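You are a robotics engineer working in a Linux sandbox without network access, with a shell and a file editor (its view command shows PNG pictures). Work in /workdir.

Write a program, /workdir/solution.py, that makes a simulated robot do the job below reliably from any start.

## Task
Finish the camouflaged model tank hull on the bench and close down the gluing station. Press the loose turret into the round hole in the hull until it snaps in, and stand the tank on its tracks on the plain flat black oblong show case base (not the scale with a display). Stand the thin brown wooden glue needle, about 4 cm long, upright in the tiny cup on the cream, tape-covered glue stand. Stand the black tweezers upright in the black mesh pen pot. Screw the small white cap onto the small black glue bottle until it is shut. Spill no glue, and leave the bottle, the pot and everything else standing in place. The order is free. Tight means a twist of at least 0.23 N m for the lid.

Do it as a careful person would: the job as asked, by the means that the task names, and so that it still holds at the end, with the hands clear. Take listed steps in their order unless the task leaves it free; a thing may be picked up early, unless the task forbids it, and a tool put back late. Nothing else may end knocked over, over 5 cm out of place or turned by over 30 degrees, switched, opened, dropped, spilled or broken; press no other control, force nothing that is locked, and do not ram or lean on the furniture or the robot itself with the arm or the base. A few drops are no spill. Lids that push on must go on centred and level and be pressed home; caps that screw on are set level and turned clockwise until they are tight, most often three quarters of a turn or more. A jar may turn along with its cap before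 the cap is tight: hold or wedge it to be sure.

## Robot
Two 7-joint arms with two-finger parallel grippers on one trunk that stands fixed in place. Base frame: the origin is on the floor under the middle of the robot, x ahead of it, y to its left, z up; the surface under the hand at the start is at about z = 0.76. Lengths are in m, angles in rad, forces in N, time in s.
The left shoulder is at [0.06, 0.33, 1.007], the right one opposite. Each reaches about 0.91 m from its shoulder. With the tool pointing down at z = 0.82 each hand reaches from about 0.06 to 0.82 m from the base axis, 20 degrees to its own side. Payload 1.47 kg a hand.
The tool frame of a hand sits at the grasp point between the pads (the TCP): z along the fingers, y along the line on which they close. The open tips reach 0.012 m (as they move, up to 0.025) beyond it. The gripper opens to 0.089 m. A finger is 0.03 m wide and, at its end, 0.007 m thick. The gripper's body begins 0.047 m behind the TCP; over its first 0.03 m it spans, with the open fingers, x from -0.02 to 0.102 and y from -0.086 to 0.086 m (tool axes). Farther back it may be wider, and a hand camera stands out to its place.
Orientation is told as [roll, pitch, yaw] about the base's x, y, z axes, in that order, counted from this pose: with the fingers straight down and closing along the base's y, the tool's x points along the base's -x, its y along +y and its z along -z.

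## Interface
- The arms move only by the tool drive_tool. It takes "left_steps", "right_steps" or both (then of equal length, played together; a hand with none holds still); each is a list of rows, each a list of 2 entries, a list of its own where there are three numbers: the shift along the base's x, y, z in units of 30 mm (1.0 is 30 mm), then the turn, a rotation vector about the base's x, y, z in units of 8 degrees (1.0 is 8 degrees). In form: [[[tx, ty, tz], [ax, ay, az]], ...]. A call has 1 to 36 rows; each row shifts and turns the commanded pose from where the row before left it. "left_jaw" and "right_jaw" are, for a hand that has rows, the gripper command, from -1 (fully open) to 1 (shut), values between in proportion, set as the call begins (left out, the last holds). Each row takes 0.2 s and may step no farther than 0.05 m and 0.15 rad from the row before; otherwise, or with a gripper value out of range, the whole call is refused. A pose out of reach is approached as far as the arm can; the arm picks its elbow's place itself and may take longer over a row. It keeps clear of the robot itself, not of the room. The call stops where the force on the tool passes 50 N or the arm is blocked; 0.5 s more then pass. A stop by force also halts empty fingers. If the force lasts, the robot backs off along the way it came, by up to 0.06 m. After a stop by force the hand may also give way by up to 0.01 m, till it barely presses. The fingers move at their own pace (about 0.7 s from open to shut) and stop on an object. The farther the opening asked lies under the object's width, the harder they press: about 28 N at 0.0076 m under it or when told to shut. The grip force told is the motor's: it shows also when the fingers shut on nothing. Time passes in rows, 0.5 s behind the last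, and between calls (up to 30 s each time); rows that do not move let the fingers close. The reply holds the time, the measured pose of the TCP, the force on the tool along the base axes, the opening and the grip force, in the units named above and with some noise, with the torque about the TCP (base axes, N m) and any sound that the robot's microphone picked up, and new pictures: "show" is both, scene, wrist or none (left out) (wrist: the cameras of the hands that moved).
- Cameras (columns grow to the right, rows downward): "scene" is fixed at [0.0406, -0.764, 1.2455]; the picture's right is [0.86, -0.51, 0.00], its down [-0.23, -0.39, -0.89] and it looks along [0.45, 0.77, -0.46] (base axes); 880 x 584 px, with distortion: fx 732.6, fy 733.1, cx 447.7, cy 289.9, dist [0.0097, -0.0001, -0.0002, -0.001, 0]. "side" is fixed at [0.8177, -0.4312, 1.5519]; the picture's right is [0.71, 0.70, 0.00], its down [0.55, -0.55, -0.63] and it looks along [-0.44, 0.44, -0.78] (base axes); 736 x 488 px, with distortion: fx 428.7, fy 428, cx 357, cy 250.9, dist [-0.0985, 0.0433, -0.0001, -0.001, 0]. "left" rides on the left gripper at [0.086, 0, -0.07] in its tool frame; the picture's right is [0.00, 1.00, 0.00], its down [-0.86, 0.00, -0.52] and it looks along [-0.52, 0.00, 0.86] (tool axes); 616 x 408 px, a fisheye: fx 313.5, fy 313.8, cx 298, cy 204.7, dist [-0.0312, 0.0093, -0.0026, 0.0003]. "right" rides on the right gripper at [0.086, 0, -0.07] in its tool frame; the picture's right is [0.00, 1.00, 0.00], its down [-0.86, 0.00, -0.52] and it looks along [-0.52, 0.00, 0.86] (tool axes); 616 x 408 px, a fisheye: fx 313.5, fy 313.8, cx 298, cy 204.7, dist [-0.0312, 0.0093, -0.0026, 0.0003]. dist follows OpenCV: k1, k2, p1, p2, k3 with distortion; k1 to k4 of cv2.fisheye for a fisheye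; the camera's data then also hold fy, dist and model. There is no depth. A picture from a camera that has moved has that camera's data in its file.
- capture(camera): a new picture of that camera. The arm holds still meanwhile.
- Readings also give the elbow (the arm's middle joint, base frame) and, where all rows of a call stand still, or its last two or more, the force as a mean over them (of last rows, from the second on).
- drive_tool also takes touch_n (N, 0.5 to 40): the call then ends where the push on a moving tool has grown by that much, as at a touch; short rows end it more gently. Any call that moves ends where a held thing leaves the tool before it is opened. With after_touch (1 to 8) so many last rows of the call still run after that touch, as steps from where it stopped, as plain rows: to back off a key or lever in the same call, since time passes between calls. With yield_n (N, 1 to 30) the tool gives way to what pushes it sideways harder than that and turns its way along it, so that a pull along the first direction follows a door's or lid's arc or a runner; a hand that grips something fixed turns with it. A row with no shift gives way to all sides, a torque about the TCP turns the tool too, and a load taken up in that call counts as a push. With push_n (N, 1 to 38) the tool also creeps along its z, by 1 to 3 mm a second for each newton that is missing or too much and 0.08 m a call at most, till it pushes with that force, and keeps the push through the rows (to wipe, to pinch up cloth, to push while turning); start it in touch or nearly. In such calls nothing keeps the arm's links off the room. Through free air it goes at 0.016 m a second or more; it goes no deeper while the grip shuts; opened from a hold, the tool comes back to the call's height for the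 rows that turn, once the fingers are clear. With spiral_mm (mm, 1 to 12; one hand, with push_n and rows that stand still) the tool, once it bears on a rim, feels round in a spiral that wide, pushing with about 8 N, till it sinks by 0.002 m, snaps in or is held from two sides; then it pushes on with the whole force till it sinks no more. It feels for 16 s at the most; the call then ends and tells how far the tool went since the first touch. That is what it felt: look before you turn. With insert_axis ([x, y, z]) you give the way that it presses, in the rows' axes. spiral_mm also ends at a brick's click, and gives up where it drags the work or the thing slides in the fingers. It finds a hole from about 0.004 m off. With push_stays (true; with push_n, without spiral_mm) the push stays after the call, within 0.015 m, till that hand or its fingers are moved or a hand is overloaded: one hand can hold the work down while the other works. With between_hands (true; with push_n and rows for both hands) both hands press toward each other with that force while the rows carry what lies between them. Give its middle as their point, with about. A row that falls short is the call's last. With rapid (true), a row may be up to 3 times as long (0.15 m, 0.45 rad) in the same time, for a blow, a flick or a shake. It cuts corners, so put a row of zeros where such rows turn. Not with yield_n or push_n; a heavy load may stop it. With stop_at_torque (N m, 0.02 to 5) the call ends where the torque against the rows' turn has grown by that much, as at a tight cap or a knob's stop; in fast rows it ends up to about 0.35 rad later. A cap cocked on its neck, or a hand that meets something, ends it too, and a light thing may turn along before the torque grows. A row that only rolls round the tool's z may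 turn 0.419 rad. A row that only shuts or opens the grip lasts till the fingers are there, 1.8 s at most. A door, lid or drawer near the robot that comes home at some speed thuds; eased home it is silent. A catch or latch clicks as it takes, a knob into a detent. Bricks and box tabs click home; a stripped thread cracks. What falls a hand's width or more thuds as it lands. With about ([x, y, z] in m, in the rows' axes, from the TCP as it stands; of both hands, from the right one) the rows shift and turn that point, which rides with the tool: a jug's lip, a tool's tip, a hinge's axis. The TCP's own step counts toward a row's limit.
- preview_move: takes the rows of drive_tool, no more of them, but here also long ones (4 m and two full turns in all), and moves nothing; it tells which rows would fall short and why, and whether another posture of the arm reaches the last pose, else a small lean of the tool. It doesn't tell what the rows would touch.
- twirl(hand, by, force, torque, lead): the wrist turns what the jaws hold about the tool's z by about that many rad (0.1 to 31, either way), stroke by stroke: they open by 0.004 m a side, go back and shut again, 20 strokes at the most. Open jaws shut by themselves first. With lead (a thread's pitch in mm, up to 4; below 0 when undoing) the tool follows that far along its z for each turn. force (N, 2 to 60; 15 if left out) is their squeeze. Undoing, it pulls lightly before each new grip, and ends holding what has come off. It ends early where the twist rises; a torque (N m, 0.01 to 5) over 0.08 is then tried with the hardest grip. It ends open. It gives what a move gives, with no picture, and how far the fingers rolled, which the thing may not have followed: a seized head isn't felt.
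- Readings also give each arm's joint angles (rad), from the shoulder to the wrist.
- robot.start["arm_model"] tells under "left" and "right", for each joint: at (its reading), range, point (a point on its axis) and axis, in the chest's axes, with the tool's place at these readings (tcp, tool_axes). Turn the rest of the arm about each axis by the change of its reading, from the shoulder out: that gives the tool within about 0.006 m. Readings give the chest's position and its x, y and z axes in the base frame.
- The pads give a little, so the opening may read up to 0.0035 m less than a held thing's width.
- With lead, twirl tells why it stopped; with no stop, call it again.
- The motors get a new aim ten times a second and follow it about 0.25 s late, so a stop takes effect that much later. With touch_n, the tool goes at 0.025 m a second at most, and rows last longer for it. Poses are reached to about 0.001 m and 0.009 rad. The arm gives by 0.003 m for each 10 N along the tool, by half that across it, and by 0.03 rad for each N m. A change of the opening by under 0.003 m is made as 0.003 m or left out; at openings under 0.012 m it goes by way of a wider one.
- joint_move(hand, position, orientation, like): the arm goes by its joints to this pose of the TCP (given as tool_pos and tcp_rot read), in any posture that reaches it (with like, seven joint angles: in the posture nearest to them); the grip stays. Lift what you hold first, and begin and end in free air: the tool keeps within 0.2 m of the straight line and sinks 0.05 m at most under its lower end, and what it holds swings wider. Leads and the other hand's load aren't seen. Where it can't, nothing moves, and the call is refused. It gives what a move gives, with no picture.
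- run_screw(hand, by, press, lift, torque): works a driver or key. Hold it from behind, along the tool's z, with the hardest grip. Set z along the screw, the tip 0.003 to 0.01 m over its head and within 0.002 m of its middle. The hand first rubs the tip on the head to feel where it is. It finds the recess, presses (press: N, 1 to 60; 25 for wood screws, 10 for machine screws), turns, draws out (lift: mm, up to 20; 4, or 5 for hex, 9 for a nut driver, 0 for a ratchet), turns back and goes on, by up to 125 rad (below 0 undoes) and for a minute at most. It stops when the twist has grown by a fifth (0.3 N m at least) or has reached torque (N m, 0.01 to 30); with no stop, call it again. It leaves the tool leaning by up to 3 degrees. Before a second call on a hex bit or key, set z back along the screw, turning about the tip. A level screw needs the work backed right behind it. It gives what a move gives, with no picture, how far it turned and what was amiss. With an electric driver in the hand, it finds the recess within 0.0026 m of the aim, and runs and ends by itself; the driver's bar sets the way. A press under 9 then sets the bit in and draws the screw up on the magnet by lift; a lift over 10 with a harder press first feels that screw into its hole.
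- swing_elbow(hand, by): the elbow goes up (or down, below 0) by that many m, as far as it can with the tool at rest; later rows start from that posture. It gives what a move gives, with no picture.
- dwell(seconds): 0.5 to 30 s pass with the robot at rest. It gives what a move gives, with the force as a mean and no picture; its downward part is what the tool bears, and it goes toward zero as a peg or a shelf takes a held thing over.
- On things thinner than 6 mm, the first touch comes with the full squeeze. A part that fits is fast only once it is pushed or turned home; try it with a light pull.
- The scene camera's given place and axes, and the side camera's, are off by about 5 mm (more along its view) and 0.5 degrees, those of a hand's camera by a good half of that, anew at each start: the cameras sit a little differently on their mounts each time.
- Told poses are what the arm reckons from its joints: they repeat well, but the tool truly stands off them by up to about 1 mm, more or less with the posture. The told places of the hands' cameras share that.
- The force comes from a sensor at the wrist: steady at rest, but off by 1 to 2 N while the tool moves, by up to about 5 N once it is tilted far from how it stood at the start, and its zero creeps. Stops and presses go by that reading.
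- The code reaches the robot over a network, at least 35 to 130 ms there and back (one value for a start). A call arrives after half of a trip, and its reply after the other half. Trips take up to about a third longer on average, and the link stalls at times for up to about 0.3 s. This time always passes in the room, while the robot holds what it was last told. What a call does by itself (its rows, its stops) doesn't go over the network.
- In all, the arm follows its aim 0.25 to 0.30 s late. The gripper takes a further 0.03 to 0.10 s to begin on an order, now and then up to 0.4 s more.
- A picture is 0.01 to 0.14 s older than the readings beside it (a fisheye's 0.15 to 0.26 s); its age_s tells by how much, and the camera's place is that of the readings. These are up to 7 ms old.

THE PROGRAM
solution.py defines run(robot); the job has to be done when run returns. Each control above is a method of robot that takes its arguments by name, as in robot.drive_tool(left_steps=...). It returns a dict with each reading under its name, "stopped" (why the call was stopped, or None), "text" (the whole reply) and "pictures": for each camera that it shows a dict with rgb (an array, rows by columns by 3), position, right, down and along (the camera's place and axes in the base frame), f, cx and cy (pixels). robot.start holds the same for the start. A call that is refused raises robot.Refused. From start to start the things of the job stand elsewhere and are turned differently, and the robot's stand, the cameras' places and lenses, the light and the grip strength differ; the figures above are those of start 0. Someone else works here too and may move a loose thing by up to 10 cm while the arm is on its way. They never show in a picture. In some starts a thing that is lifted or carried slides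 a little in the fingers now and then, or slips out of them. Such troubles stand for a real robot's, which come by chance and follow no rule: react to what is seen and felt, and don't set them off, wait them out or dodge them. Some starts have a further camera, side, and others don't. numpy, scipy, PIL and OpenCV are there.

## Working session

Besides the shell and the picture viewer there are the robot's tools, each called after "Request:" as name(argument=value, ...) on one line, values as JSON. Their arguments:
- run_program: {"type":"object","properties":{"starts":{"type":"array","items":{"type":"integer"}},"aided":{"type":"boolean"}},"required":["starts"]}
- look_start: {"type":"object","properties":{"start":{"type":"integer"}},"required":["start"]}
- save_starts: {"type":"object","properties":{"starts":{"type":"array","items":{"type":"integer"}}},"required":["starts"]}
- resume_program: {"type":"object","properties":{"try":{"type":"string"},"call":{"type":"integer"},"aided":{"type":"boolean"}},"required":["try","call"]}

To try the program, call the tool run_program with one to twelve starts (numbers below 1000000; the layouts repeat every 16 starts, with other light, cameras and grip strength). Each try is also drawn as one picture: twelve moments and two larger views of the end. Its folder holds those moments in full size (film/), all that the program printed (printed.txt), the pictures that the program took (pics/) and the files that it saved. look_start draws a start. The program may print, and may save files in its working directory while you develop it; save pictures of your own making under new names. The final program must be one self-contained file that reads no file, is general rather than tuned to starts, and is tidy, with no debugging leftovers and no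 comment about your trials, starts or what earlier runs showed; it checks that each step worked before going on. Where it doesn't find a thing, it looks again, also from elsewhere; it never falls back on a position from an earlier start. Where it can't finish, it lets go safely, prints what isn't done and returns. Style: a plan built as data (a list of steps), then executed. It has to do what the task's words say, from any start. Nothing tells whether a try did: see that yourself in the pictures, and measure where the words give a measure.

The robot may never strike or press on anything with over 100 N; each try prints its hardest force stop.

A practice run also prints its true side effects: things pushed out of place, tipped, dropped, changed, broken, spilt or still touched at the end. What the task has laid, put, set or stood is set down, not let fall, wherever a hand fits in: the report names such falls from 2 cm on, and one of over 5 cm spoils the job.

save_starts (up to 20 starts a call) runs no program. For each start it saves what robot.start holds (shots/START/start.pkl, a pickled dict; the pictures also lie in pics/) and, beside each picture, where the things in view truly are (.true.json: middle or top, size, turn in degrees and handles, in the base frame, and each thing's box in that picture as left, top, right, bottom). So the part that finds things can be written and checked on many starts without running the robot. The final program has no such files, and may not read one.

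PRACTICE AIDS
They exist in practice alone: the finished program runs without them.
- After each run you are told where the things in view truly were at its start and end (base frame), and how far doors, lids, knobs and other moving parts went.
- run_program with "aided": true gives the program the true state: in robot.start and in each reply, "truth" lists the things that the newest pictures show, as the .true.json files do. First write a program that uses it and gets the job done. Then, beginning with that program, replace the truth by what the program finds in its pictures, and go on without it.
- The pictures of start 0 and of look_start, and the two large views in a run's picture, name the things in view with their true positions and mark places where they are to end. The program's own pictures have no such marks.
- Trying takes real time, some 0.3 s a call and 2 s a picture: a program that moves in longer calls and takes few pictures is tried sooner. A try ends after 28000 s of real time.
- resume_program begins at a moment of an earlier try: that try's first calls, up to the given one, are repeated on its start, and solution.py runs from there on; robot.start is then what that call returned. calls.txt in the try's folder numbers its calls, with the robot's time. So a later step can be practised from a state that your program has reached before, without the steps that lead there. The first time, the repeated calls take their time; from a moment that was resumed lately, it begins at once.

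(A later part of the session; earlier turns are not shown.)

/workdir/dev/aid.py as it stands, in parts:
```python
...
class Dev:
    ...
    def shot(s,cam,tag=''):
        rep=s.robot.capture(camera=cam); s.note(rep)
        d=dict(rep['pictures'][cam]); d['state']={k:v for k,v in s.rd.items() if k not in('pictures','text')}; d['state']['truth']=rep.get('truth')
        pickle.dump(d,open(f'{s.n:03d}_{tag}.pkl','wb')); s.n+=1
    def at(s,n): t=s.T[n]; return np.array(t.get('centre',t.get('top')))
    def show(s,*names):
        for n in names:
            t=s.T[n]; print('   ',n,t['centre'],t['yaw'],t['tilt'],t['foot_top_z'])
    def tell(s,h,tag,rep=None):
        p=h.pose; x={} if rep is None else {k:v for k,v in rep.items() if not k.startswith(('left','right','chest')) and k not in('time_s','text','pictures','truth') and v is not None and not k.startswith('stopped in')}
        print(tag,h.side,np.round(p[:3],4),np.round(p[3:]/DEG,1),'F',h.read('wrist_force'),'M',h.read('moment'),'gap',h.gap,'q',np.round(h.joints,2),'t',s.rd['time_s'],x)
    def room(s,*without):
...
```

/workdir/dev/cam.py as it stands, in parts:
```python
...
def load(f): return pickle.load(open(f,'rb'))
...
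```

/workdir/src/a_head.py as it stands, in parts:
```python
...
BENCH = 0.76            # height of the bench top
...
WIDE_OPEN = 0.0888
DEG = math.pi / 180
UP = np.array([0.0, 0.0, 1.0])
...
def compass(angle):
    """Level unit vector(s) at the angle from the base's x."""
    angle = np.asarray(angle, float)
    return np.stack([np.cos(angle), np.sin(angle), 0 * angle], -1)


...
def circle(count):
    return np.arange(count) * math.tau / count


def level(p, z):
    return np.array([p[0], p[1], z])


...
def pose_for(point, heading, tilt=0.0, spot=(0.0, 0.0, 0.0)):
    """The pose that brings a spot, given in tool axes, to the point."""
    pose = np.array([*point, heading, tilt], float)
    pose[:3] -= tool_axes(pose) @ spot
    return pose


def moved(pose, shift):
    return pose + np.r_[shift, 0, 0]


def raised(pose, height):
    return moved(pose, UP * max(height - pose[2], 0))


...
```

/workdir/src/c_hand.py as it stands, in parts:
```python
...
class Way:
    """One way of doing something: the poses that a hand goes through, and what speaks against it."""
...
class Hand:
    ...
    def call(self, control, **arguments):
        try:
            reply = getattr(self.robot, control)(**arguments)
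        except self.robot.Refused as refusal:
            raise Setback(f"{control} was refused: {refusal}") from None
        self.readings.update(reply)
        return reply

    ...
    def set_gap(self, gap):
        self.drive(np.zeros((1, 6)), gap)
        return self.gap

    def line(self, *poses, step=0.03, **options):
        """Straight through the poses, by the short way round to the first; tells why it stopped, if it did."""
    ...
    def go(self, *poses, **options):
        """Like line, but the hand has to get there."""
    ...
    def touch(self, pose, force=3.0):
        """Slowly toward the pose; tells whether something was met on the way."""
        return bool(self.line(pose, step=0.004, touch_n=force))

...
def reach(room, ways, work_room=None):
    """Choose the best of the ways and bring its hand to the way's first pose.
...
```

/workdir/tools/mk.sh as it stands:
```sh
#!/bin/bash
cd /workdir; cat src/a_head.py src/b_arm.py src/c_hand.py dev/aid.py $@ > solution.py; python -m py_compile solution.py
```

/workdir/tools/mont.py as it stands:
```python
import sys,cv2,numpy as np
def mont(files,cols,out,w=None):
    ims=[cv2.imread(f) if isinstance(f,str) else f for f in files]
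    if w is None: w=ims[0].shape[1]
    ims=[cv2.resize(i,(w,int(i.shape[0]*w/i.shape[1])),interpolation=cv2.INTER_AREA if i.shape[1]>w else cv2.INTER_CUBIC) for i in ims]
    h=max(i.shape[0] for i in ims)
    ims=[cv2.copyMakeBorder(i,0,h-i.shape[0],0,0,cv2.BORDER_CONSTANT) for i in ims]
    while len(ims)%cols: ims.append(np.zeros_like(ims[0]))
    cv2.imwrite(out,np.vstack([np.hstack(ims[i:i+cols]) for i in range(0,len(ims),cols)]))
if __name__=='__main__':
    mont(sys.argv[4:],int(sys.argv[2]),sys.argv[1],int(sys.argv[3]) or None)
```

View /workdir/view/a.png

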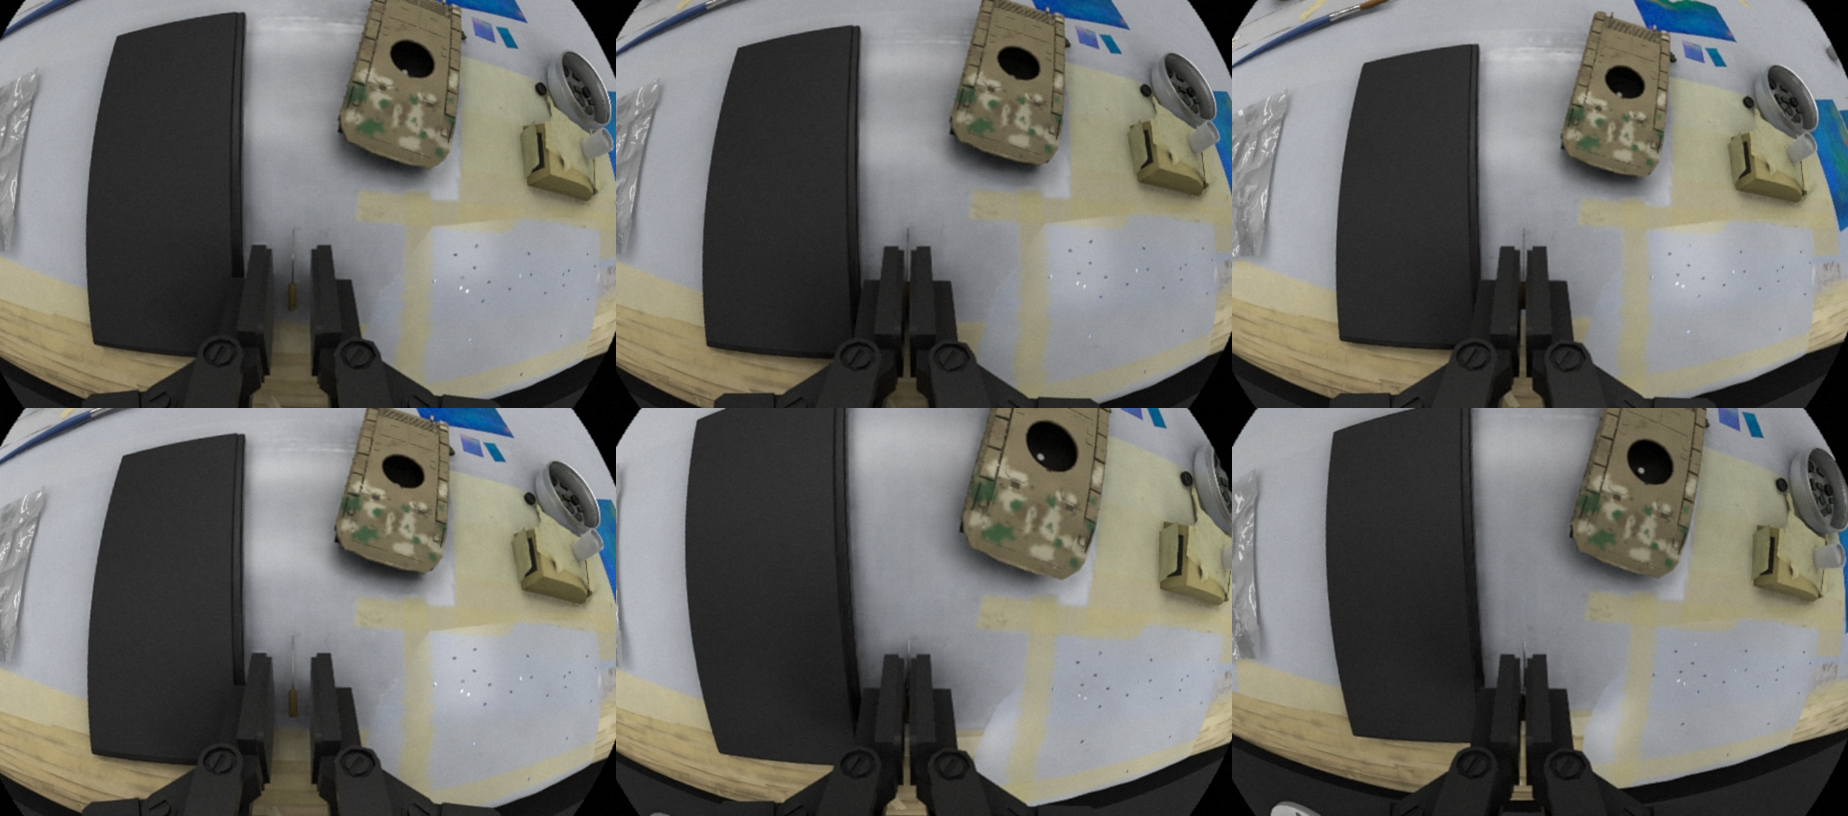

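```bash
cd /workdir; cat > dev/e11.py <<'E'
def run(robot):
    d=Dev(robot); h=d.R
    for i in range(4):
        rep=h.call('dwell',seconds=3); d.shot(h.side); d.tell(h,'dwell',rep); d.show('glue needle')
    p=h.pose
    for i in range(4):
        print(h.line(moved(p,UP*0.04),p)); d.shot(h.side); d.tell(h,'updown'); d.show('glue needle')
E
tools/mk.sh dev/e11.py; python - <<'E'
import sys; sys.path.insert(0,'dev'); sys.path.insert(0,'tools')
from cam import *
from mont import mont
import glob
D=np.load('view/calR.npy'); ims=[]
for f in sorted(glob.glob('runs/013_start0/*.pkl')):
    im=load(f)['rgb'][215:345,255:335]; im=(255*(im/255.)**0.5).astype(np.uint8)
    ims.append(cv2.resize(im,None,fx=4,fy=4,interpolation=cv2.INTER_CUBIC)[...,::-1].copy())
mont(ims,6,'view/a.png')
E
```

```text
(no output)
```

Request:
resume_program(try="runs/013_start0", call=62, aided=true)

```text
start 0: the program ran to its end; ended at 86 s after 16 calls; force stops 0; side effects: none; picture: runs/014_start0/film.png
truly, at the start (base frame, m): model tank hull middle [0.368, 0.074, 0.771], turned -106.0 degrees; case top [0.316, 0.19, 0.772], turned -86.0 degrees; glue needle middle [0.273, 0.125, 0.762], turned -90.0 degrees; glue cup top [0.331, -0.041, 0.779], turned -90.0 degrees; black tweezers middle [0.264, -0.289, 0.764], turned -65.0 degrees; pen pot top [0.62, -0.237, 0.764], turned 113.0 degrees; lens glue bottle middle [0.664, -0.089, 0.796], turned 116.0 degrees; curing box power switch middle [0.495, -0.365, 0.866], turned to 8.0 degrees (shut 8.0, open -8.0); show case middle [0.316, 0.19, 0.766], turned -86.0 degrees; lid middle [0.48, -0.22, 0.768], turned -90.0 degrees; used foil sheet middle [0.36, -0.212, 0.76], its own corners [[0.309, -0.193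, 0.76], [0.323, -0.251, 0.76], [0.41, -0.231, 0.76], [0.397, -0.172, 0.76]], 100% lying open; holographic foil sheet middle [0.345, -0.141, 0.76], its own corners [[0.282, -0.115, 0.76], [0.299, -0.192, 0.765], [0.408, -0.168, 0.76], [0.391, -0.09, 0.76]], 100% lying open; clear backing film middle [0.288, -0.196, 0.76], its own corners [[0.271, -0.174, 0.76], [0.284, -0.223, 0.76], [0.305, -0.217, 0.76], [0.292, -0.169, 0.76]], 100% lying open; dusting brush middle [0.462, 0.345, 0.765], turned -86.0 degrees; curing box start button middle [0.495, -0.49, 0.867], slid to -0.0 (shut 0.0, open 0.004); grey turret tray middle [0.585, 0.215, 0.768], turned -90.0 degrees
truly, at the end (base frame, m): model tank hull middle [0.368, 0.074, 0.771], turned -106.0 degrees; case top [0.316, 0.19, 0.772], turned -86.0 degrees; glue needle middle [0.477, 0.076, 0.762], turned 23.0 degrees; glue cup top [0.331, -0.041, 0.779], turned -90.0 degrees; black tweezers middle [0.264, -0.289, 0.764], turned -65.0 degrees; pen pot top [0.62, -0.237, 0.764], turned 113.0 degrees; lens glue bottle middle [0.664, -0.089, 0.796], turned 116.0 degrees; show case middle [0.316, 0.19, 0.766], turned -86.0 degrees; taped glue stand middle [0.327, -0.039, 0.779], turned -97.0 degrees; model stowage box middle [0.405, 0.03, 0.761], turned 20.0 degrees; rolled tape scrap middle [0.362, -0.034, 0.762], turned 7.0 degrees; model road wheel middle [0.376, -0.027, 0.762], turned -69.0 degrees; foil snippet middle [0.416, 0.008, 0.76], its own corners [[0.408, 0.017, 0.76], [0.406, 0.001, 0.76], [0.424, -0.001, 0.76], [0.426, 0.015, 0.76]], 100% lying open; foil snippet middle [0.415, -0.012, 0.76], its own corners [[0.405, -0.008, 0.76], [0.407, -0.02, 0.76], [0.425, -0.016, 0.76], [0.423, -0.004, 0.76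]], 100% lying open; model hatch middle [0.377, -0.051, 0.765], turned 40.0 degrees; model hatch middle [0.374, -0.061, 0.765], turned 7.0 degrees
truly, parts that move: curing box power switch turns from 8 (shut) to -8 (open) degrees: 8 at the start, 8 to 8 on the way, 8 at the end; curing box start button slides from 0 (shut) to 4 (open) mm: -0 at the start, -0 to -0 on the way, -0 at the end
dwell right [0.2628 0.1284 0.8085] [-0. 25.] F [ 0.1 -0.2 -0.7] M [ 0.03 -0.02  0.01] gap 0.0 q [ 1.6   0.32 -0.34  2.22 -0.6   0.58  1.78] t 69.1 {'heard': 'thud'}
    glue needle [0.476, 0.075, 0.762] -157.0 90 [0.76, 0.764]
dwell right [0.2628 0.1284 0.8085] [-0. 25.] F [ 0.  -0.3 -0.7] M [ 0.05 -0.04  0.01] gap 0.0 q [ 1.6   0.32 -0.34  2.22 -0.6   0.58  1.78] t 72.8 {}
    glue needle [0.477, 0.076, 0.762] 23.0 90 [0.759, 0.764]
dwell right [0.2628 0.1284 0.8085] [-0. 25.] F [ 0.3 -0.4 -0.7] M [0.05 0.01 0.02] gap 0.0 q [ 1.6   0.32 -0.34  2.22 -0.6   0.58  1.78] t 76.5 {}
    glue needle [0.477, 0.076, 0.762] 23.0 90 [0.759, 0.764]
dwell right [0.2629 0.1284 0.8085] [-0. 25.] F [ 0.5 -0.3 -0.9] M [0.04 0.01 0.02] gap 0.0 q [ 1.6   0.32 -0.34  2.22 -0.6   0.58  1.78] t 80.2 {}
    glue needle [0.477, 0.076, 0.762] 23.0 90 [0.759, 0.764]
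stopped in row 1 (right hand): the held thing left the tool; the commanded pose is now the measured one
updown right [0.2633 0.1285 0.8234] [ 0. 25.] F [ 0.2 -0.3 -1. ] M [ 0.04 -0.02  0.01] gap 0.0 q [ 1.59  0.28 -0.33  2.21 -0.59  0.62  1.76] t 81.1 {}
    glue needle [0.477, 0.076, 0.762] 23.0 90 [0.759, 0.764]
None
updown right [0.263  0.1285 0.8082] [-0. 25.] F [ 0.3 -0.2 -0.8] M [ 0.04 -0.01  0.02] gap 0.0 q [ 1.58  0.32 -0.32  2.21 -0.6   0.58  1.78] t 82.4 {}
    glue needle [0.477, 0.076, 0.762] 23.0 90 [0.759, 0.764]
None
updown right [0.2625 0.1286 0.8089] [-0. 25.] F [-0.1 -0.3 -0.8] M [ 0.04 -0.06  0.02] gap 0.0 q [ 1.57  0.32 -0.31  2.21 -0.61  0.59  1.79] t 84.0 {}
    glue needle [0.477, 0.076, 0.762] 23.0 90 [0.759, 0.764]
None
updown right [0.263  0.1281 0.8088] [-0.1 25. ] F [ 0.4 -0.6 -0.1] M [0.07 0.05 0.03] gap 0.0 q [ 1.56  0.31 -0.3   2.21 -0.62  0.59  1.79] t 85.5 {}
    glue needle [0.477, 0.076, 0.762] 23.0 90 [0.759, 0.764]
```

View /workdir/view/a.png

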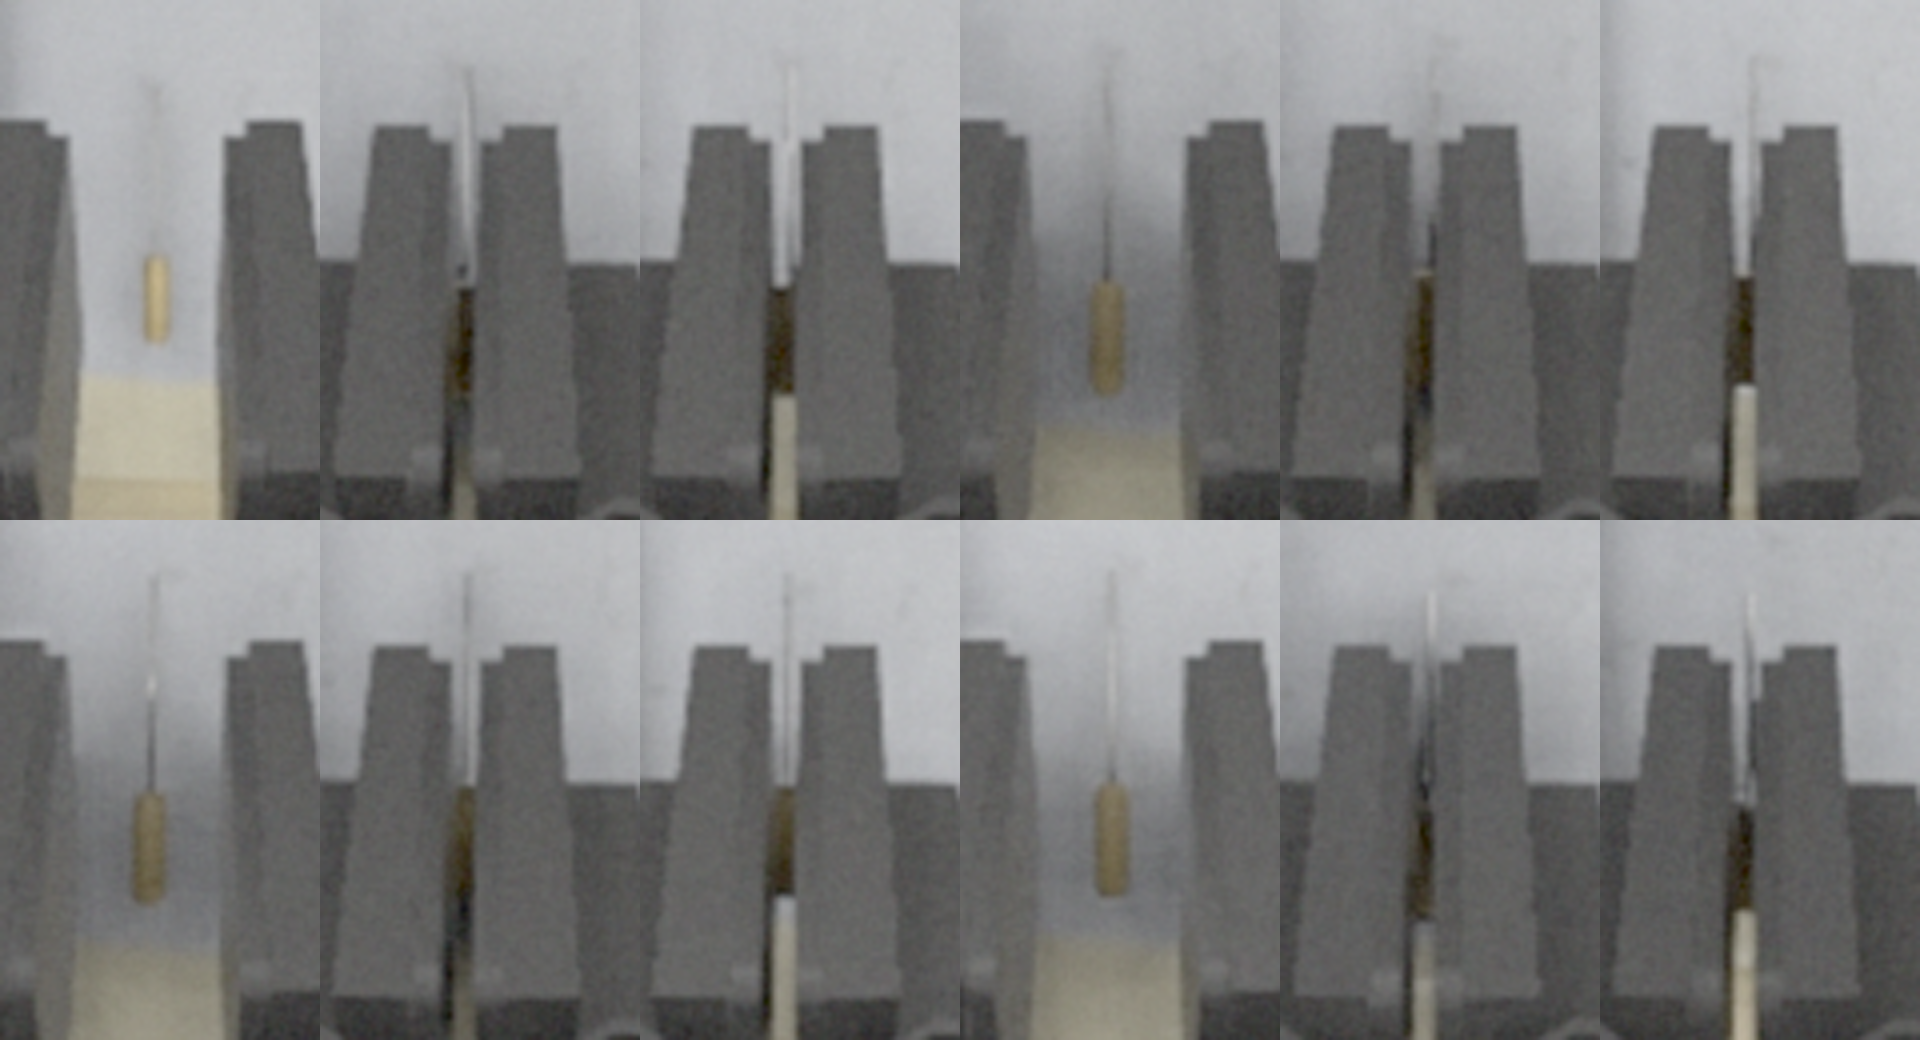

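```bash
cd /workdir; cat > dev/e10.py <<'E'
def run(robot):
    d=Dev(robot); h=d.R
    for tilt,pre,off in ((45,0.0015,0.0115),(40,0.002,0.0115),(50,0.002,0.0115),(0,0.002,0.0115),(10,0.002,0.0115),(30,0.002,0.0115)):
        d.shot(h.side,'npre'); n=d.at('glue needle'); d.show('glue needle')
        grip=level(n,BENCH)-compass(0)*off
        t=tilt*DEG; corner=np.array([-0.0148 if tilt else -0.008,0,0.0252])
        p=pose_for(grip,0,t,corner)
        h.go(raised(h.pose,0.83)); h.go(moved(p,UP*0.03)); h.set_gap(0.0135); h.go(moved(p,UP*0.006))
        h.touch(moved(p,-UP*0.004),2.5); d.tell(h,f'--- {tilt} {pre} touch {p[2]:.4f}')
        q=moved(h.pose,-UP*pre); h.line(q)
        h.set_gap(0); d.tell(h,'shut')
        h.aim=None; h.go(moved(q,UP*0.015)); d.shot(h.side,f'nlift{tilt}'); d.show('glue needle')
        for i in range(4):
            rep=h.call('dwell',seconds=2*(i+1)**1.5); d.shot(h.side,f'nhold{tilt}'); print(rep['time_s'],h.gap,rep.get('heard'),end=''); d.show('glue needle')
            if h.gap<0.001: return
        h.go(moved(q,UP*0.003)); h.set_gap(0.0135)
E
tools/mk.sh dev/e10.py; cat > tools/zoom.py <<'E'
import sys; sys.path.insert(0,'dev'); sys.path.insert(0,'tools')
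from cam import *
from mont import mont
ims=[]; x0,x1,y0,y1,k,cols=map(int,sys.argv[1:7])
for f in sys.argv[7:]:
    im=load(f)['rgb'][y0:y1,x0:x1]; im=(255*(im/255.)**0.5).astype(np.uint8)
    im=cv2.resize(im,None,fx=k,fy=k,interpolation=cv2.INTER_CUBIC)[...,::-1].copy(); cv2.putText(im,f.split('/')[-1][:-4],(2,14),0,0.5,(0,0,255)); ims.append(im)
mont(ims,cols,'view/a.png')
E
```

```text
(no output)
```

Request:
resume_program(try="runs/012_start0", call=9, aided=true)

```text
start 0: the program crashed; ended at 179 s after 72 calls; force stops 0; side effects: none; picture: runs/015_start0/film.png
truly, at the start (base frame, m): model tank hull middle [0.368, 0.074, 0.771], turned -106.0 degrees; case top [0.316, 0.19, 0.772], turned -86.0 degrees; glue needle middle [0.273, 0.125, 0.762], turned -90.0 degrees; glue cup top [0.331, -0.041, 0.779], turned -90.0 degrees; black tweezers middle [0.264, -0.289, 0.764], turned -65.0 degrees; pen pot top [0.62, -0.237, 0.764], turned 113.0 degrees; lens glue bottle middle [0.664, -0.089, 0.796], turned 116.0 degrees; curing box power switch middle [0.495, -0.365, 0.866], turned to 8.0 degrees (shut 8.0, open -8.0); show case middle [0.316, 0.19, 0.766], turned -86.0 degrees; lid middle [0.48, -0.22, 0.768], turned -90.0 degrees; used foil sheet middle [0.36, -0.212, 0.76], its own corners [[0.309, -0.193, 0.76], [0.323, -0.251, 0.76], [0.41, -0.231, 0.76], [0.397, -0.172, 0.76]], 100% lying open; holographic foil sheet middle [0.345, -0.141, 0.76], its own corners [[0.282, -0.115, 0.76], [0.299, -0.192, 0.765], [0.408, -0.168, 0.76], [0.391, -0.09, 0.76]], 100% lying open; clear backing film middle [0.288, -0.196, 0.76], its own corners [[0.271, -0.174, 0.76], [0.284, -0.223, 0.76], [0.305, -0.217, 0.76], [0.292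, -0.169, 0.76]], 100% lying open; dusting brush middle [0.462, 0.345, 0.765], turned -86.0 degrees; curing box start button middle [0.495, -0.49, 0.867], slid to -0.0 (shut 0.0, open 0.004); grey turret tray middle [0.585, 0.215, 0.768], turned -90.0 degrees
truly, at the end (base frame, m): model tank hull middle [0.368, 0.074, 0.771], turned -106.0 degrees; case top [0.316, 0.19, 0.772], turned -86.0 degrees; glue needle middle [0.273, 0.128, 0.762], turned -90.0 degrees; glue cup top [0.331, -0.041, 0.779], turned -90.0 degrees; black tweezers middle [0.264, -0.289, 0.764], turned -65.0 degrees; pen pot top [0.62, -0.237, 0.764], turned 113.0 degrees; lens glue bottle middle [0.664, -0.089, 0.796], turned 116.0 degrees; show case middle [0.316, 0.19, 0.766], turned -86.0 degrees; taped glue stand middle [0.327, -0.039, 0.779], turned -97.0 degrees; rolled tape scrap middle [0.362, -0.034, 0.762], turned 7.0 degrees; model road wheel middle [0.376, -0.027, 0.762], turned -69.0 degrees; foil snippet middle [0.416, 0.008, 0.76], its own corners [[0.408, 0.017, 0.76], [0.406, 0.001, 0.76], [0.424, -0.001, 0.76], [0.426, 0.015, 0.76]], 100% lying open; foil snippet middle [0.415, -0.012, 0.76], its own corners [[0.405, -0.008, 0.76], [0.407, -0.02, 0.76], [0.425, -0.016, 0.76], [0.423, -0.004, 0.76]], 100% lying open; model hatch middle [0.377, -0.051, 0.765], turned 40.0 degrees; model hatch middle [0.374, -0.061, 0.765], turned 7.0 degrees; model stowage box middle [0.383, -0.06, 0.766], turned 5.0 degrees
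truly, parts that move: curing box power switch turns from 8 (shut) to -8 (open) degrees: 8 at the start, 8 to 8 on the way, 8 at the end; curing box start button slides from 0 (shut) to 4 (open) mm: -0 at the start, -0 to -0 on the way, -0 at the end
.7888 right [0.2573 0.1264 0.7887] [-0.  40.3] F [ 0.7 -0.7 -1.1] M [ 0.05 -0.03  0.05] gap 0.014 q [ 1.82  0.42 -0.47  2.22 -0.95  0.64  2.21] t 76.8 {}
shut right [0.2569 0.1253 0.7883] [-0.  40.5] F [ 0.5 -3.   4.1] M [ 0.01 -0.08  0.05] gap 0.0036 q [ 1.83  0.42 -0.47  2.22 -0.95  0.64  2.21] t 78.6 {}
    glue needle [0.273, 0.127, 0.775] -90.0 90 [0.773, 0.777]
83.0 0.0036 None    glue needle [0.273, 0.127, 0.775] -90.0 90 [0.773, 0.777]
89.4 0.0036 None    glue needle [0.273, 0.127, 0.775] -90.0 90 [0.773, 0.777]
100.5 0.0036 None    glue needle [0.273, 0.127, 0.775] -90.0 90 [0.773, 0.777]
117.2 0.0036 None    glue needle [0.273, 0.127, 0.775] -90.0 90 [0.773, 0.777]
    glue needle [0.273, 0.127, 0.762] -90.0 90 [0.76, 0.763]
--- 50 0.002 touch 0.7875 right [0.2513 0.1286 0.7874] [-0.1 50.1] F [ 0.8 -0.6 -0.6] M [0.06 0.02 0.07] gap 0.014 q [ 1.89  0.49 -0.45  2.18 -1.08  0.78  2.4 ] t 126.5 {}
shut right [0.2517 0.1286 0.787 ] [-0.1 50.3] F [ 0.7 -1.6  3.4] M [ 0.06 -0.01  0.09] gap 0.0036 q [ 1.9   0.49 -0.45  2.18 -1.08  0.78  2.4 ] t 128.6 {}
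    glue needle [0.272, 0.128, 0.773] -90.0 90 [0.772, 0.775]
132.2 0.0036 None    glue needle [0.272, 0.128, 0.773] -90.0 90 [0.771, 0.775]
138.5 0.0036 None    glue needle [0.272, 0.128, 0.773] -90.0 90 [0.771, 0.775]
149.8 0.0036 None    glue needle [0.272, 0.128, 0.773] -88.0 90 [0.771, 0.776]
166.5 0.0036 None    glue needle [0.272, 0.128, 0.773] -88.0 90 [0.771, 0.776]
    glue needle [0.273, 0.128, 0.762] -88.0 90 [0.76, 0.763]
--- 0 0.002 touch 0.7852 right [0.2701 0.1285 0.7852] [-0.2  0.1] F [ 0.  -0.1  0.6] M [-0.01  0.    0.01] gap 0.014 q [ 1.26  0.39 -0.12  2.1   0.07  0.65  1.09] t 176.1 {}
shut right [0.2707 0.1296 0.7872] [-0.2  0.1] F [-0.2 -1.1  7.2] M [-0.04  0.09  0.02] gap 0.0 q [ 1.25  0.39 -0.12  2.1   0.08  0.65  1.09] t 178.1 {}
Traceback (most recent call last):
  File "solution.py", line 532, in run
    h.aim=None; h.go(moved(q,UP*0.015)); d.shot(h.side,f'nlift{tilt}'); d.show('glue needle')
                ~~~~^^^^^^^^^^^^^^^^^^^
  File "solution.py", line 353, in go
    raise Setback(f"the {self.side} hand was {stopped}")
<run_path>.Setback: the right hand was stopped in row 1 (right hand): the held thing left the tool; the commanded pose is now the measured one
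```

```bash
cd /workdir; cut -c1-150 runs/015_start0/printed.txt; python tools/zoom.py 275 320 215 345 4 10 runs/015_start0/*_n[lh]*.pkl
```

```text
    glue needle [0.273, 0.125, 0.762] -90.0 90 [0.76, 0.763]
--- 45 0.0015 touch 0.7883 right [0.2536 0.1251 0.7884] [ 0.2 45.2] F [ 0.3 -0.6 -0.6] M [ 0.08 -0.03  0.07] gap 0.0136 q [ 1.9   0.45 -0.5   2.21 -1.
shut right [0.2537 0.1253 0.788 ] [ 0.2 45.3] F [ 0.7 -0.7  1.3] M [ 0.09 -0.08  0.08] gap 0.0036 q [ 1.9   0.46 -0.5   2.21 -1.01  0.69  2.31] t 31.0
    glue needle [0.273, 0.125, 0.776] -91.0 90 [0.775, 0.778]
35.4 0.0036 None    glue needle [0.273, 0.125, 0.776] -90.0 90 [0.774, 0.778]
41.8 0.0036 None    glue needle [0.273, 0.125, 0.776] -90.0 90 [0.774, 0.778]
52.9 0.0036 None    glue needle [0.273, 0.125, 0.776] -90.0 90 [0.774, 0.778]
69.5 0.0036 None    glue needle [0.273, 0.125, 0.776] -90.0 90 [0.774, 0.778]
    glue needle [0.273, 0.125, 0.762] -90.0 90 [0.76, 0.763]
--- 40 0.002 touch 0.7888 right [0.2573 0.1264 0.7887] [-0.  40.3] F [ 0.7 -0.7 -1.1] M [ 0.05 -0.03  0.05] gap 0.014 q [ 1.82  0.42 -0.47  2.22 -0.95
shut right [0.2569 0.1253 0.7883] [-0.  40.5] F [ 0.5 -3.   4.1] M [ 0.01 -0.08  0.05] gap 0.0036 q [ 1.83  0.42 -0.47  2.22 -0.95  0.64  2.21] t 78.6
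    glue needle [0.273, 0.127, 0.775] -90.0 90 [0.773, 0.777]
83.0 0.0036 None    glue needle [0.273, 0.127, 0.775] -90.0 90 [0.773, 0.777]
89.4 0.0036 None    glue needle [0.273, 0.127, 0.775] -90.0 90 [0.773, 0.777]
100.5 0.0036 None    glue needle [0.273, 0.127, 0.775] -90.0 90 [0.773, 0.777]
117.2 0.0036 None    glue needle [0.273, 0.127, 0.775] -90.0 90 [0.773, 0.777]
    glue needle [0.273, 0.127, 0.762] -90.0 90 [0.76, 0.763]
--- 50 0.002 touch 0.7875 right [0.2513 0.1286 0.7874] [-0.1 50.1] F [ 0.8 -0.6 -0.6] M [0.06 0.02 0.07] gap 0.014 q [ 1.89  0.49 -0.45  2.18 -1.08  0
shut right [0.2517 0.1286 0.787 ] [-0.1 50.3] F [ 0.7 -1.6  3.4] M [ 0.06 -0.01  0.09] gap 0.0036 q [ 1.9   0.49 -0.45  2.18 -1.08  0.78  2.4 ] t 128.
    glue needle [0.272, 0.128, 0.773] -90.0 90 [0.772, 0.775]
132.2 0.0036 None    glue needle [0.272, 0.128, 0.773] -90.0 90 [0.771, 0.775]
138.5 0.0036 None    glue needle [0.272, 0.128, 0.773] -90.0 90 [0.771, 0.775]
149.8 0.0036 None    glue needle [0.272, 0.128, 0.773] -88.0 90 [0.771, 0.776]
166.5 0.0036 None    glue needle [0.272, 0.128, 0.773] -88.0 90 [0.771, 0.776]
    glue needle [0.273, 0.128, 0.762] -88.0 90 [0.76, 0.763]
--- 0 0.002 touch 0.7852 right [0.2701 0.1285 0.7852] [-0.2  0.1] F [ 0.  -0.1  0.6] M [-0.01  0.    0.01] gap 0.014 q [ 1.26  0.39 -0.12  2.1   0.07 
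shut right [0.2707 0.1296 0.7872] [-0.2  0.1] F [-0.2 -1.1  7.2] M [-0.04  0.09  0.02] gap 0.0 q [ 1.25  0.39 -0.12  2.1   0.08  0.65  1.09] t 178.1 {
Traceback (most recent call last):
  File "solution.py", line 532, in run
    h.aim=None; h.go(moved(q,UP*0.015)); d.shot(h.side,f'nlift{tilt}'); d.show('glue needle')
                ~~~~^^^^^^^^^^^^^^^^^^^
  File "solution.py", line 353, in go
    raise Setback(f"the {self.side} hand was {stopped}")
<run_path>.Setback: the right hand was stopped in row 1 (right hand): the held thing left the tool; the commanded pose is now the measured one
```

View /workdir/view/a.png

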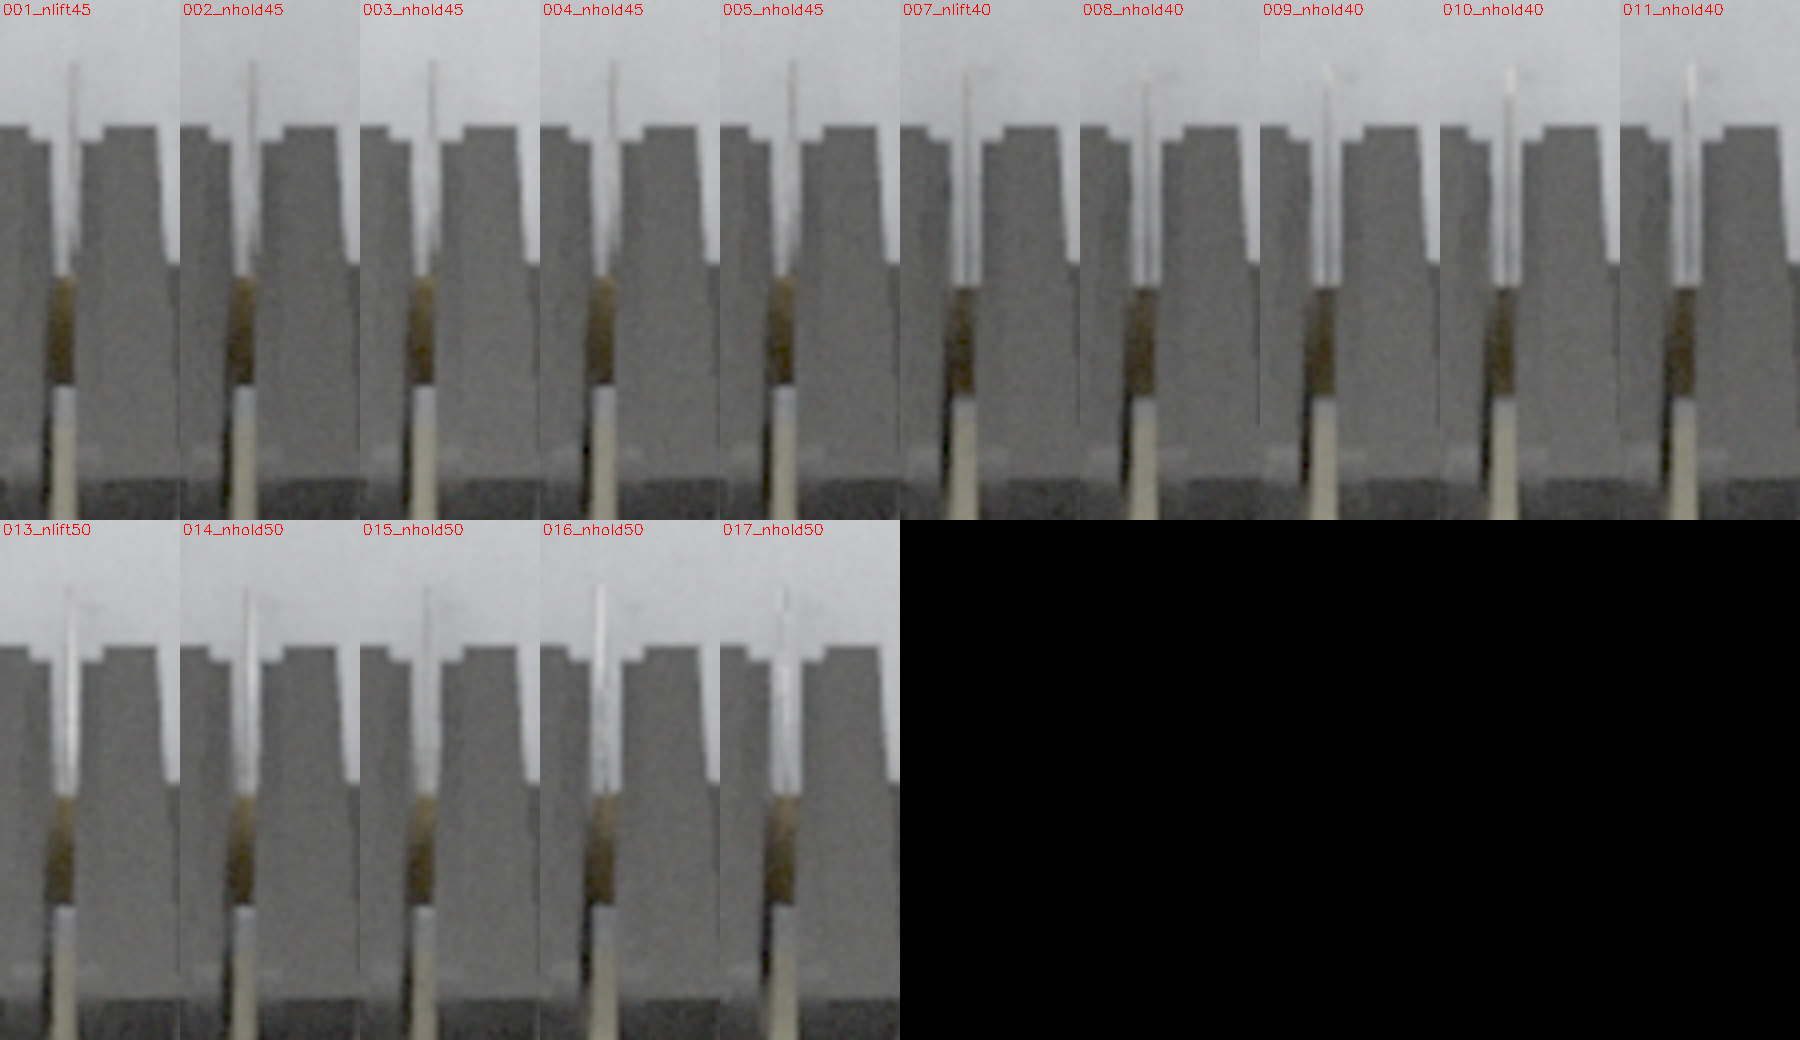

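```bash
cd /workdir; cat > dev/e9.py <<'E'
def pick(d,grip,yaw,tilts,gap,without=()):
    ways=[]; corner=np.array([-0.0148,0,0.0252])
    for h in (d.L,d.R):
        for i,tilt in enumerate(tilts):
            p=pose_for(level(grip,BENCH),yaw,tilt*DEG,corner)
            ways.append(Way(h,[moved(p,UP*0.04),p],gap,i*0.5))
    t0=time.process_time(); w=reach(d.room(*without),ways); h=w.hand; print('plan',time.process_time()-t0); h.set_gap(gap); d.tell(h,'pre'); d.shot(h.side,'pre')
    h.go(moved(w.poses[1],UP*0.006)); h.touch(moved(w.poses[1],-UP*0.004),2.5); d.tell(h,'touch')
    h.line(moved(h.pose,-UP*0.002)); h.set_gap(0); d.tell(h,'shut'); d.shot(h.side,'shut')
    return h
def run(robot):
    d=Dev(robot)
    for h in (d.L,d.R):
        reach(d.room(),[Way(h,[h.rest],WIDE_OPEN)]); d.tell(h,'rest')
    n=d.at('glue needle'); yaw=0.0; grip=level(n,BENCH+0.0017)-compass(yaw)*0.012
    h=pick(d,grip,yaw,(55,50),0.014); d.show('glue needle')
    gp=h.pose; ax=h.axes; tip=ax.T@(level(n,BENCH+0.0017)+compass(yaw)*0.0175-h.place); mid=ax.T@(grip-h.place)
    h.load=np.array([[*tip,0.002],[*mid,0.002]])
    h.go(moved(gp,UP*0.05)); d.shot(h.side,'nlift'); d.show('glue needle')
    cup=d.at('glue cup^'); t=gp[4]-math.pi/2
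    ways=[Way(h,[pose_for(level(cup,0.798+0.012),a,t,tip),pose_for(level(cup,0.782),a,t,tip)],0.004) for a in circle(24)]
    t0=time.process_time(); w=reach(d.room(),ways,d.room('cup')); print('plan',time.process_time()-t0); d.tell(h,'above'); d.shot(h.side,'nabove'); d.show('glue needle')
    h.go(moved(w.poses[1],UP*0.012),step=0.01); d.shot(h.side,'nin'); d.show('glue needle')
    h.go(moved(w.poses[1],-UP*0.001),step=0.005); d.tell(h,'in'); d.shot(h.side,'nin'); d.show('glue needle')
    h.set_gap(0.02); d.shot(h.side,'nopen'); d.show('glue needle'); h.load=h.load[:0]
    h.go(moved(h.pose,-h.axes[:,2]*0.04)); d.shot(h.side,'nend'); d.show('glue needle')
    reach(d.room(),[Way(h,[h.rest],0.02)])
    # tweezers
    n=d.at('black tweezers'); yaw=d.T['black tweezers']['yaw']*DEG; grip=level(n,BENCH+0.0045)-compass(yaw)*0.058
    h=pick(d,grip,yaw,(45,50,40,35),0.02); d.show('black tweezers')
    gp=h.pose; ax=h.axes; pts=[ax.T@(level(n,BENCH+0.0045)+compass(yaw)*s-h.place) for s in np.linspace(-0.07,0.07,10)]; tip=pts[-1]
    h.load=np.array([[*p,0.004] for p in pts])
    h.go(moved(gp,UP*0.05)); d.shot(h.side,'tlift'); d.show('black tweezers')
    pot=d.at('pen pot^'); t=gp[4]-math.pi/2
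    ways=[Way(h,[pose_for(level(pot,0.858+0.02),a,t,tip),pose_for(level(pot,0.764),a,t,tip)],0.004) for a in circle(24)]
    t0=time.process_time(); w=reach(d.room(),ways,d.room('pot')); print('plan',time.process_time()-t0); d.tell(h,'above'); d.shot(h.side,'tabove'); d.show('black tweezers')
    h.go(moved(w.poses[1],UP*0.015),step=0.02); d.shot(h.side,'tin'); d.show('black tweezers')
    print(h.touch(moved(w.poses[1],-UP*0.005),2)); d.tell(h,'in'); d.shot(h.side,'tin'); d.show('black tweezers')
    h.set_gap(0.03); d.shot(h.side,'topen'); d.show('black tweezers'); h.load=h.load[:0]
    h.go(moved(h.pose,UP*0.06)); d.shot(h.side,'tend'); d.show('black tweezers','glue needle')
E
tools/mk.sh dev/e9.py
```

```text
(no output)
```

Request:
run_program(starts=[0], aided=true)

```text
start 0: the program crashed; ended at 37 s after 21 calls; force stops 0; side effects: glue needle is still touched; picture: runs/016_start0/film.png
truly, at the start (base frame, m): model tank hull middle [0.368, 0.074, 0.771], turned -106.0 degrees; case top [0.316, 0.19, 0.772], turned -86.0 degrees; glue needle middle [0.273, 0.125, 0.762], turned -90.0 degrees; glue cup top [0.331, -0.041, 0.779], turned -90.0 degrees; black tweezers middle [0.264, -0.289, 0.764], turned -65.0 degrees; pen pot top [0.62, -0.237, 0.764], turned 113.0 degrees; lens glue bottle middle [0.664, -0.089, 0.796], turned 116.0 degrees; curing box power switch middle [0.495, -0.365, 0.866], turned to 8.0 degrees (shut 8.0, open -8.0); show case middle [0.316, 0.19, 0.766], turned -86.0 degrees; lid middle [0.48, -0.22, 0.768], turned -90.0 degrees; used foil sheet middle [0.36, -0.212, 0.76], its own corners [[0.309, -0.193, 0.76], [0.323, -0.251, 0.76], [0.41, -0.231, 0.76], [0.397, -0.172, 0.76]], 100% lying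 open; holographic foil sheet middle [0.345, -0.141, 0.76], its own corners [[0.282, -0.115, 0.76], [0.299, -0.192, 0.765], [0.408, -0.168, 0.76], [0.391, -0.09, 0.76]], 100% lying open; clear backing film middle [0.288, -0.196, 0.76], its own corners [[0.271, -0.174, 0.76], [0.284, -0.223, 0.76], [0.305, -0.217, 0.76], [0.292, -0.169, 0.76]], 100% lying open; dusting brush middle [0.462, 0.345, 0.765], turned -86.0 degrees; curing box start button middle [0.495, -0.49, 0.867], slid to -0.0 (shut 0.0, open 0.004); grey turret tray middle [0.585, 0.215, 0.768], turned -90.0 degrees
truly, at the end (base frame, m): model tank hull middle [0.368, 0.074, 0.771], turned -106.0 degrees; case top [0.316, 0.19, 0.772], turned -86.0 degrees; glue needle middle [0.342, -0.02, 0.99], turned -63.0 degrees; glue cup top [0.331, -0.041, 0.779], turned -90.0 degrees; black tweezers middle [0.264, -0.289, 0.764], turned -65.0 degrees; pen pot top [0.62, -0.237, 0.764], turned 113.0 degrees; lens glue bottle middle [0.664, -0.089, 0.796], turned 116.0 degrees; taped glue stand middle [0.327, -0.039, 0.779], turned -97.0 degrees; rolled tape scrap middle [0.362, -0.034, 0.762], turned 7.0 degrees; model road wheel middle [0.376, -0.027, 0.762], turned -69.0 degrees; model hatch middle [0.377, -0.051, 0.765], turned 40.0 degrees; model stowage box middle [0.365, -0.069, 0.766], turned -61.0 degrees; model hatch middle [0.374, -0.061, 0.765], turned 7.0 degrees; model stowage box middle [0.383, -0.06, 0.766], turned 5.0 degrees; small parts tin middle [0.38, -0.066, 0.769], turned -90.0 degrees; model hatch middle [0.375, -0.071, 0.765], turned -7.0 degrees
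truly, parts that move: curing box power switch turns from 8 (shut) to -8 (open) degrees: 8 at the start, 8 to 8 on the way, 8 at the end; curing box start button slides from 0 (shut) to 4 (open) mm: -0 at the start, -0 to -0 on the way, -0 at the end; black tweezers leaf turns from 0 (shut) to 2 (open) degrees: -0 at the start, -0 to -0 on the way, -0 at the end; curing box drawer slides from 0 (shut) to 150 (open) mm: 0 at the start, 0 to 0 on the way, 0 at the end
rest left [0.3006 0.4196 1.1212] [-0.1  0.3] F [ 0.  -0.2  0. ] M [ 0.02 -0.01  0.01] gap 0.0888 q [ 0.18 -0.78 -0.3   2.2  -0.21  1.69 -0.07] t 6.7 {}
rest right [ 0.3012 -0.4212  1.1208] [-0.1  0. ] F [-0.3  0.5  0. ] M [-0.07 -0.03 -0.01] gap 0.0888 q [ 0.04 -0.75 -0.23  2.2  -0.16  1.67 -0.14] t 13.2 {}
plan 0.2311004350000001
pre left [0.2514 0.1253 0.8272] [-0.1 50. ] F [ 0.1 -0.4  0.6] M [0.03 0.06 0.06] gap 0.0136 q [ 1.73  0.3   0.06  2.87  1.76 -0.89  0.04] t 26.6 {}
touch left [0.2516 0.1251 0.7879] [-0. 50.] F [-0.1 -0.5  1.3] M [0.02 0.06 0.05] gap 0.0136 q [ 1.74  0.49  0.06  2.86  1.62 -0.87  0.28] t 29.1 {}
shut left [0.2513 0.1252 0.7874] [ 0.  50.2] F [-0.3 -1.   6.4] M [0.01 0.   0.03] gap 0.0036 q [ 1.74  0.49  0.06  2.86  1.62 -0.87  0.28] t 31.2 {}
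    glue needle [0.272, 0.125, 0.762] -90.0 90 [0.76, 0.764]
    glue needle [0.272, 0.125, 0.812] -90.0 90 [0.81, 0.813]
Traceback (most recent call last):
  File "solution.py", line 542, in run
    t0=time.process_time(); w=reach(d.room(),ways,d.room('cup')); print('plan',time.process_time()-t0); d.tell(h,'above'); d.shot(h.side,'nabove'); d.show('glue needle')
                              ~~~~~^^^^^^^^^^^^^^^^^^^^^^^^^^^^^
  File "solution.py", line 484, in reach
    way.hand.swing(room, posture)
    ~~~~~~~~~~~~~~^^^^^^^^^^^^^^^
  File "solution.py", line 448, in swing
    reply = self.call("joint_move", hand=self.side, position=place.tolist(),
  File "solution.py", line 312, in call
    raise Setback(f"{control} was refused: {refusal}") from None
<run_path>.Setback: joint_move was refused: it found no way there; nothing moved
```

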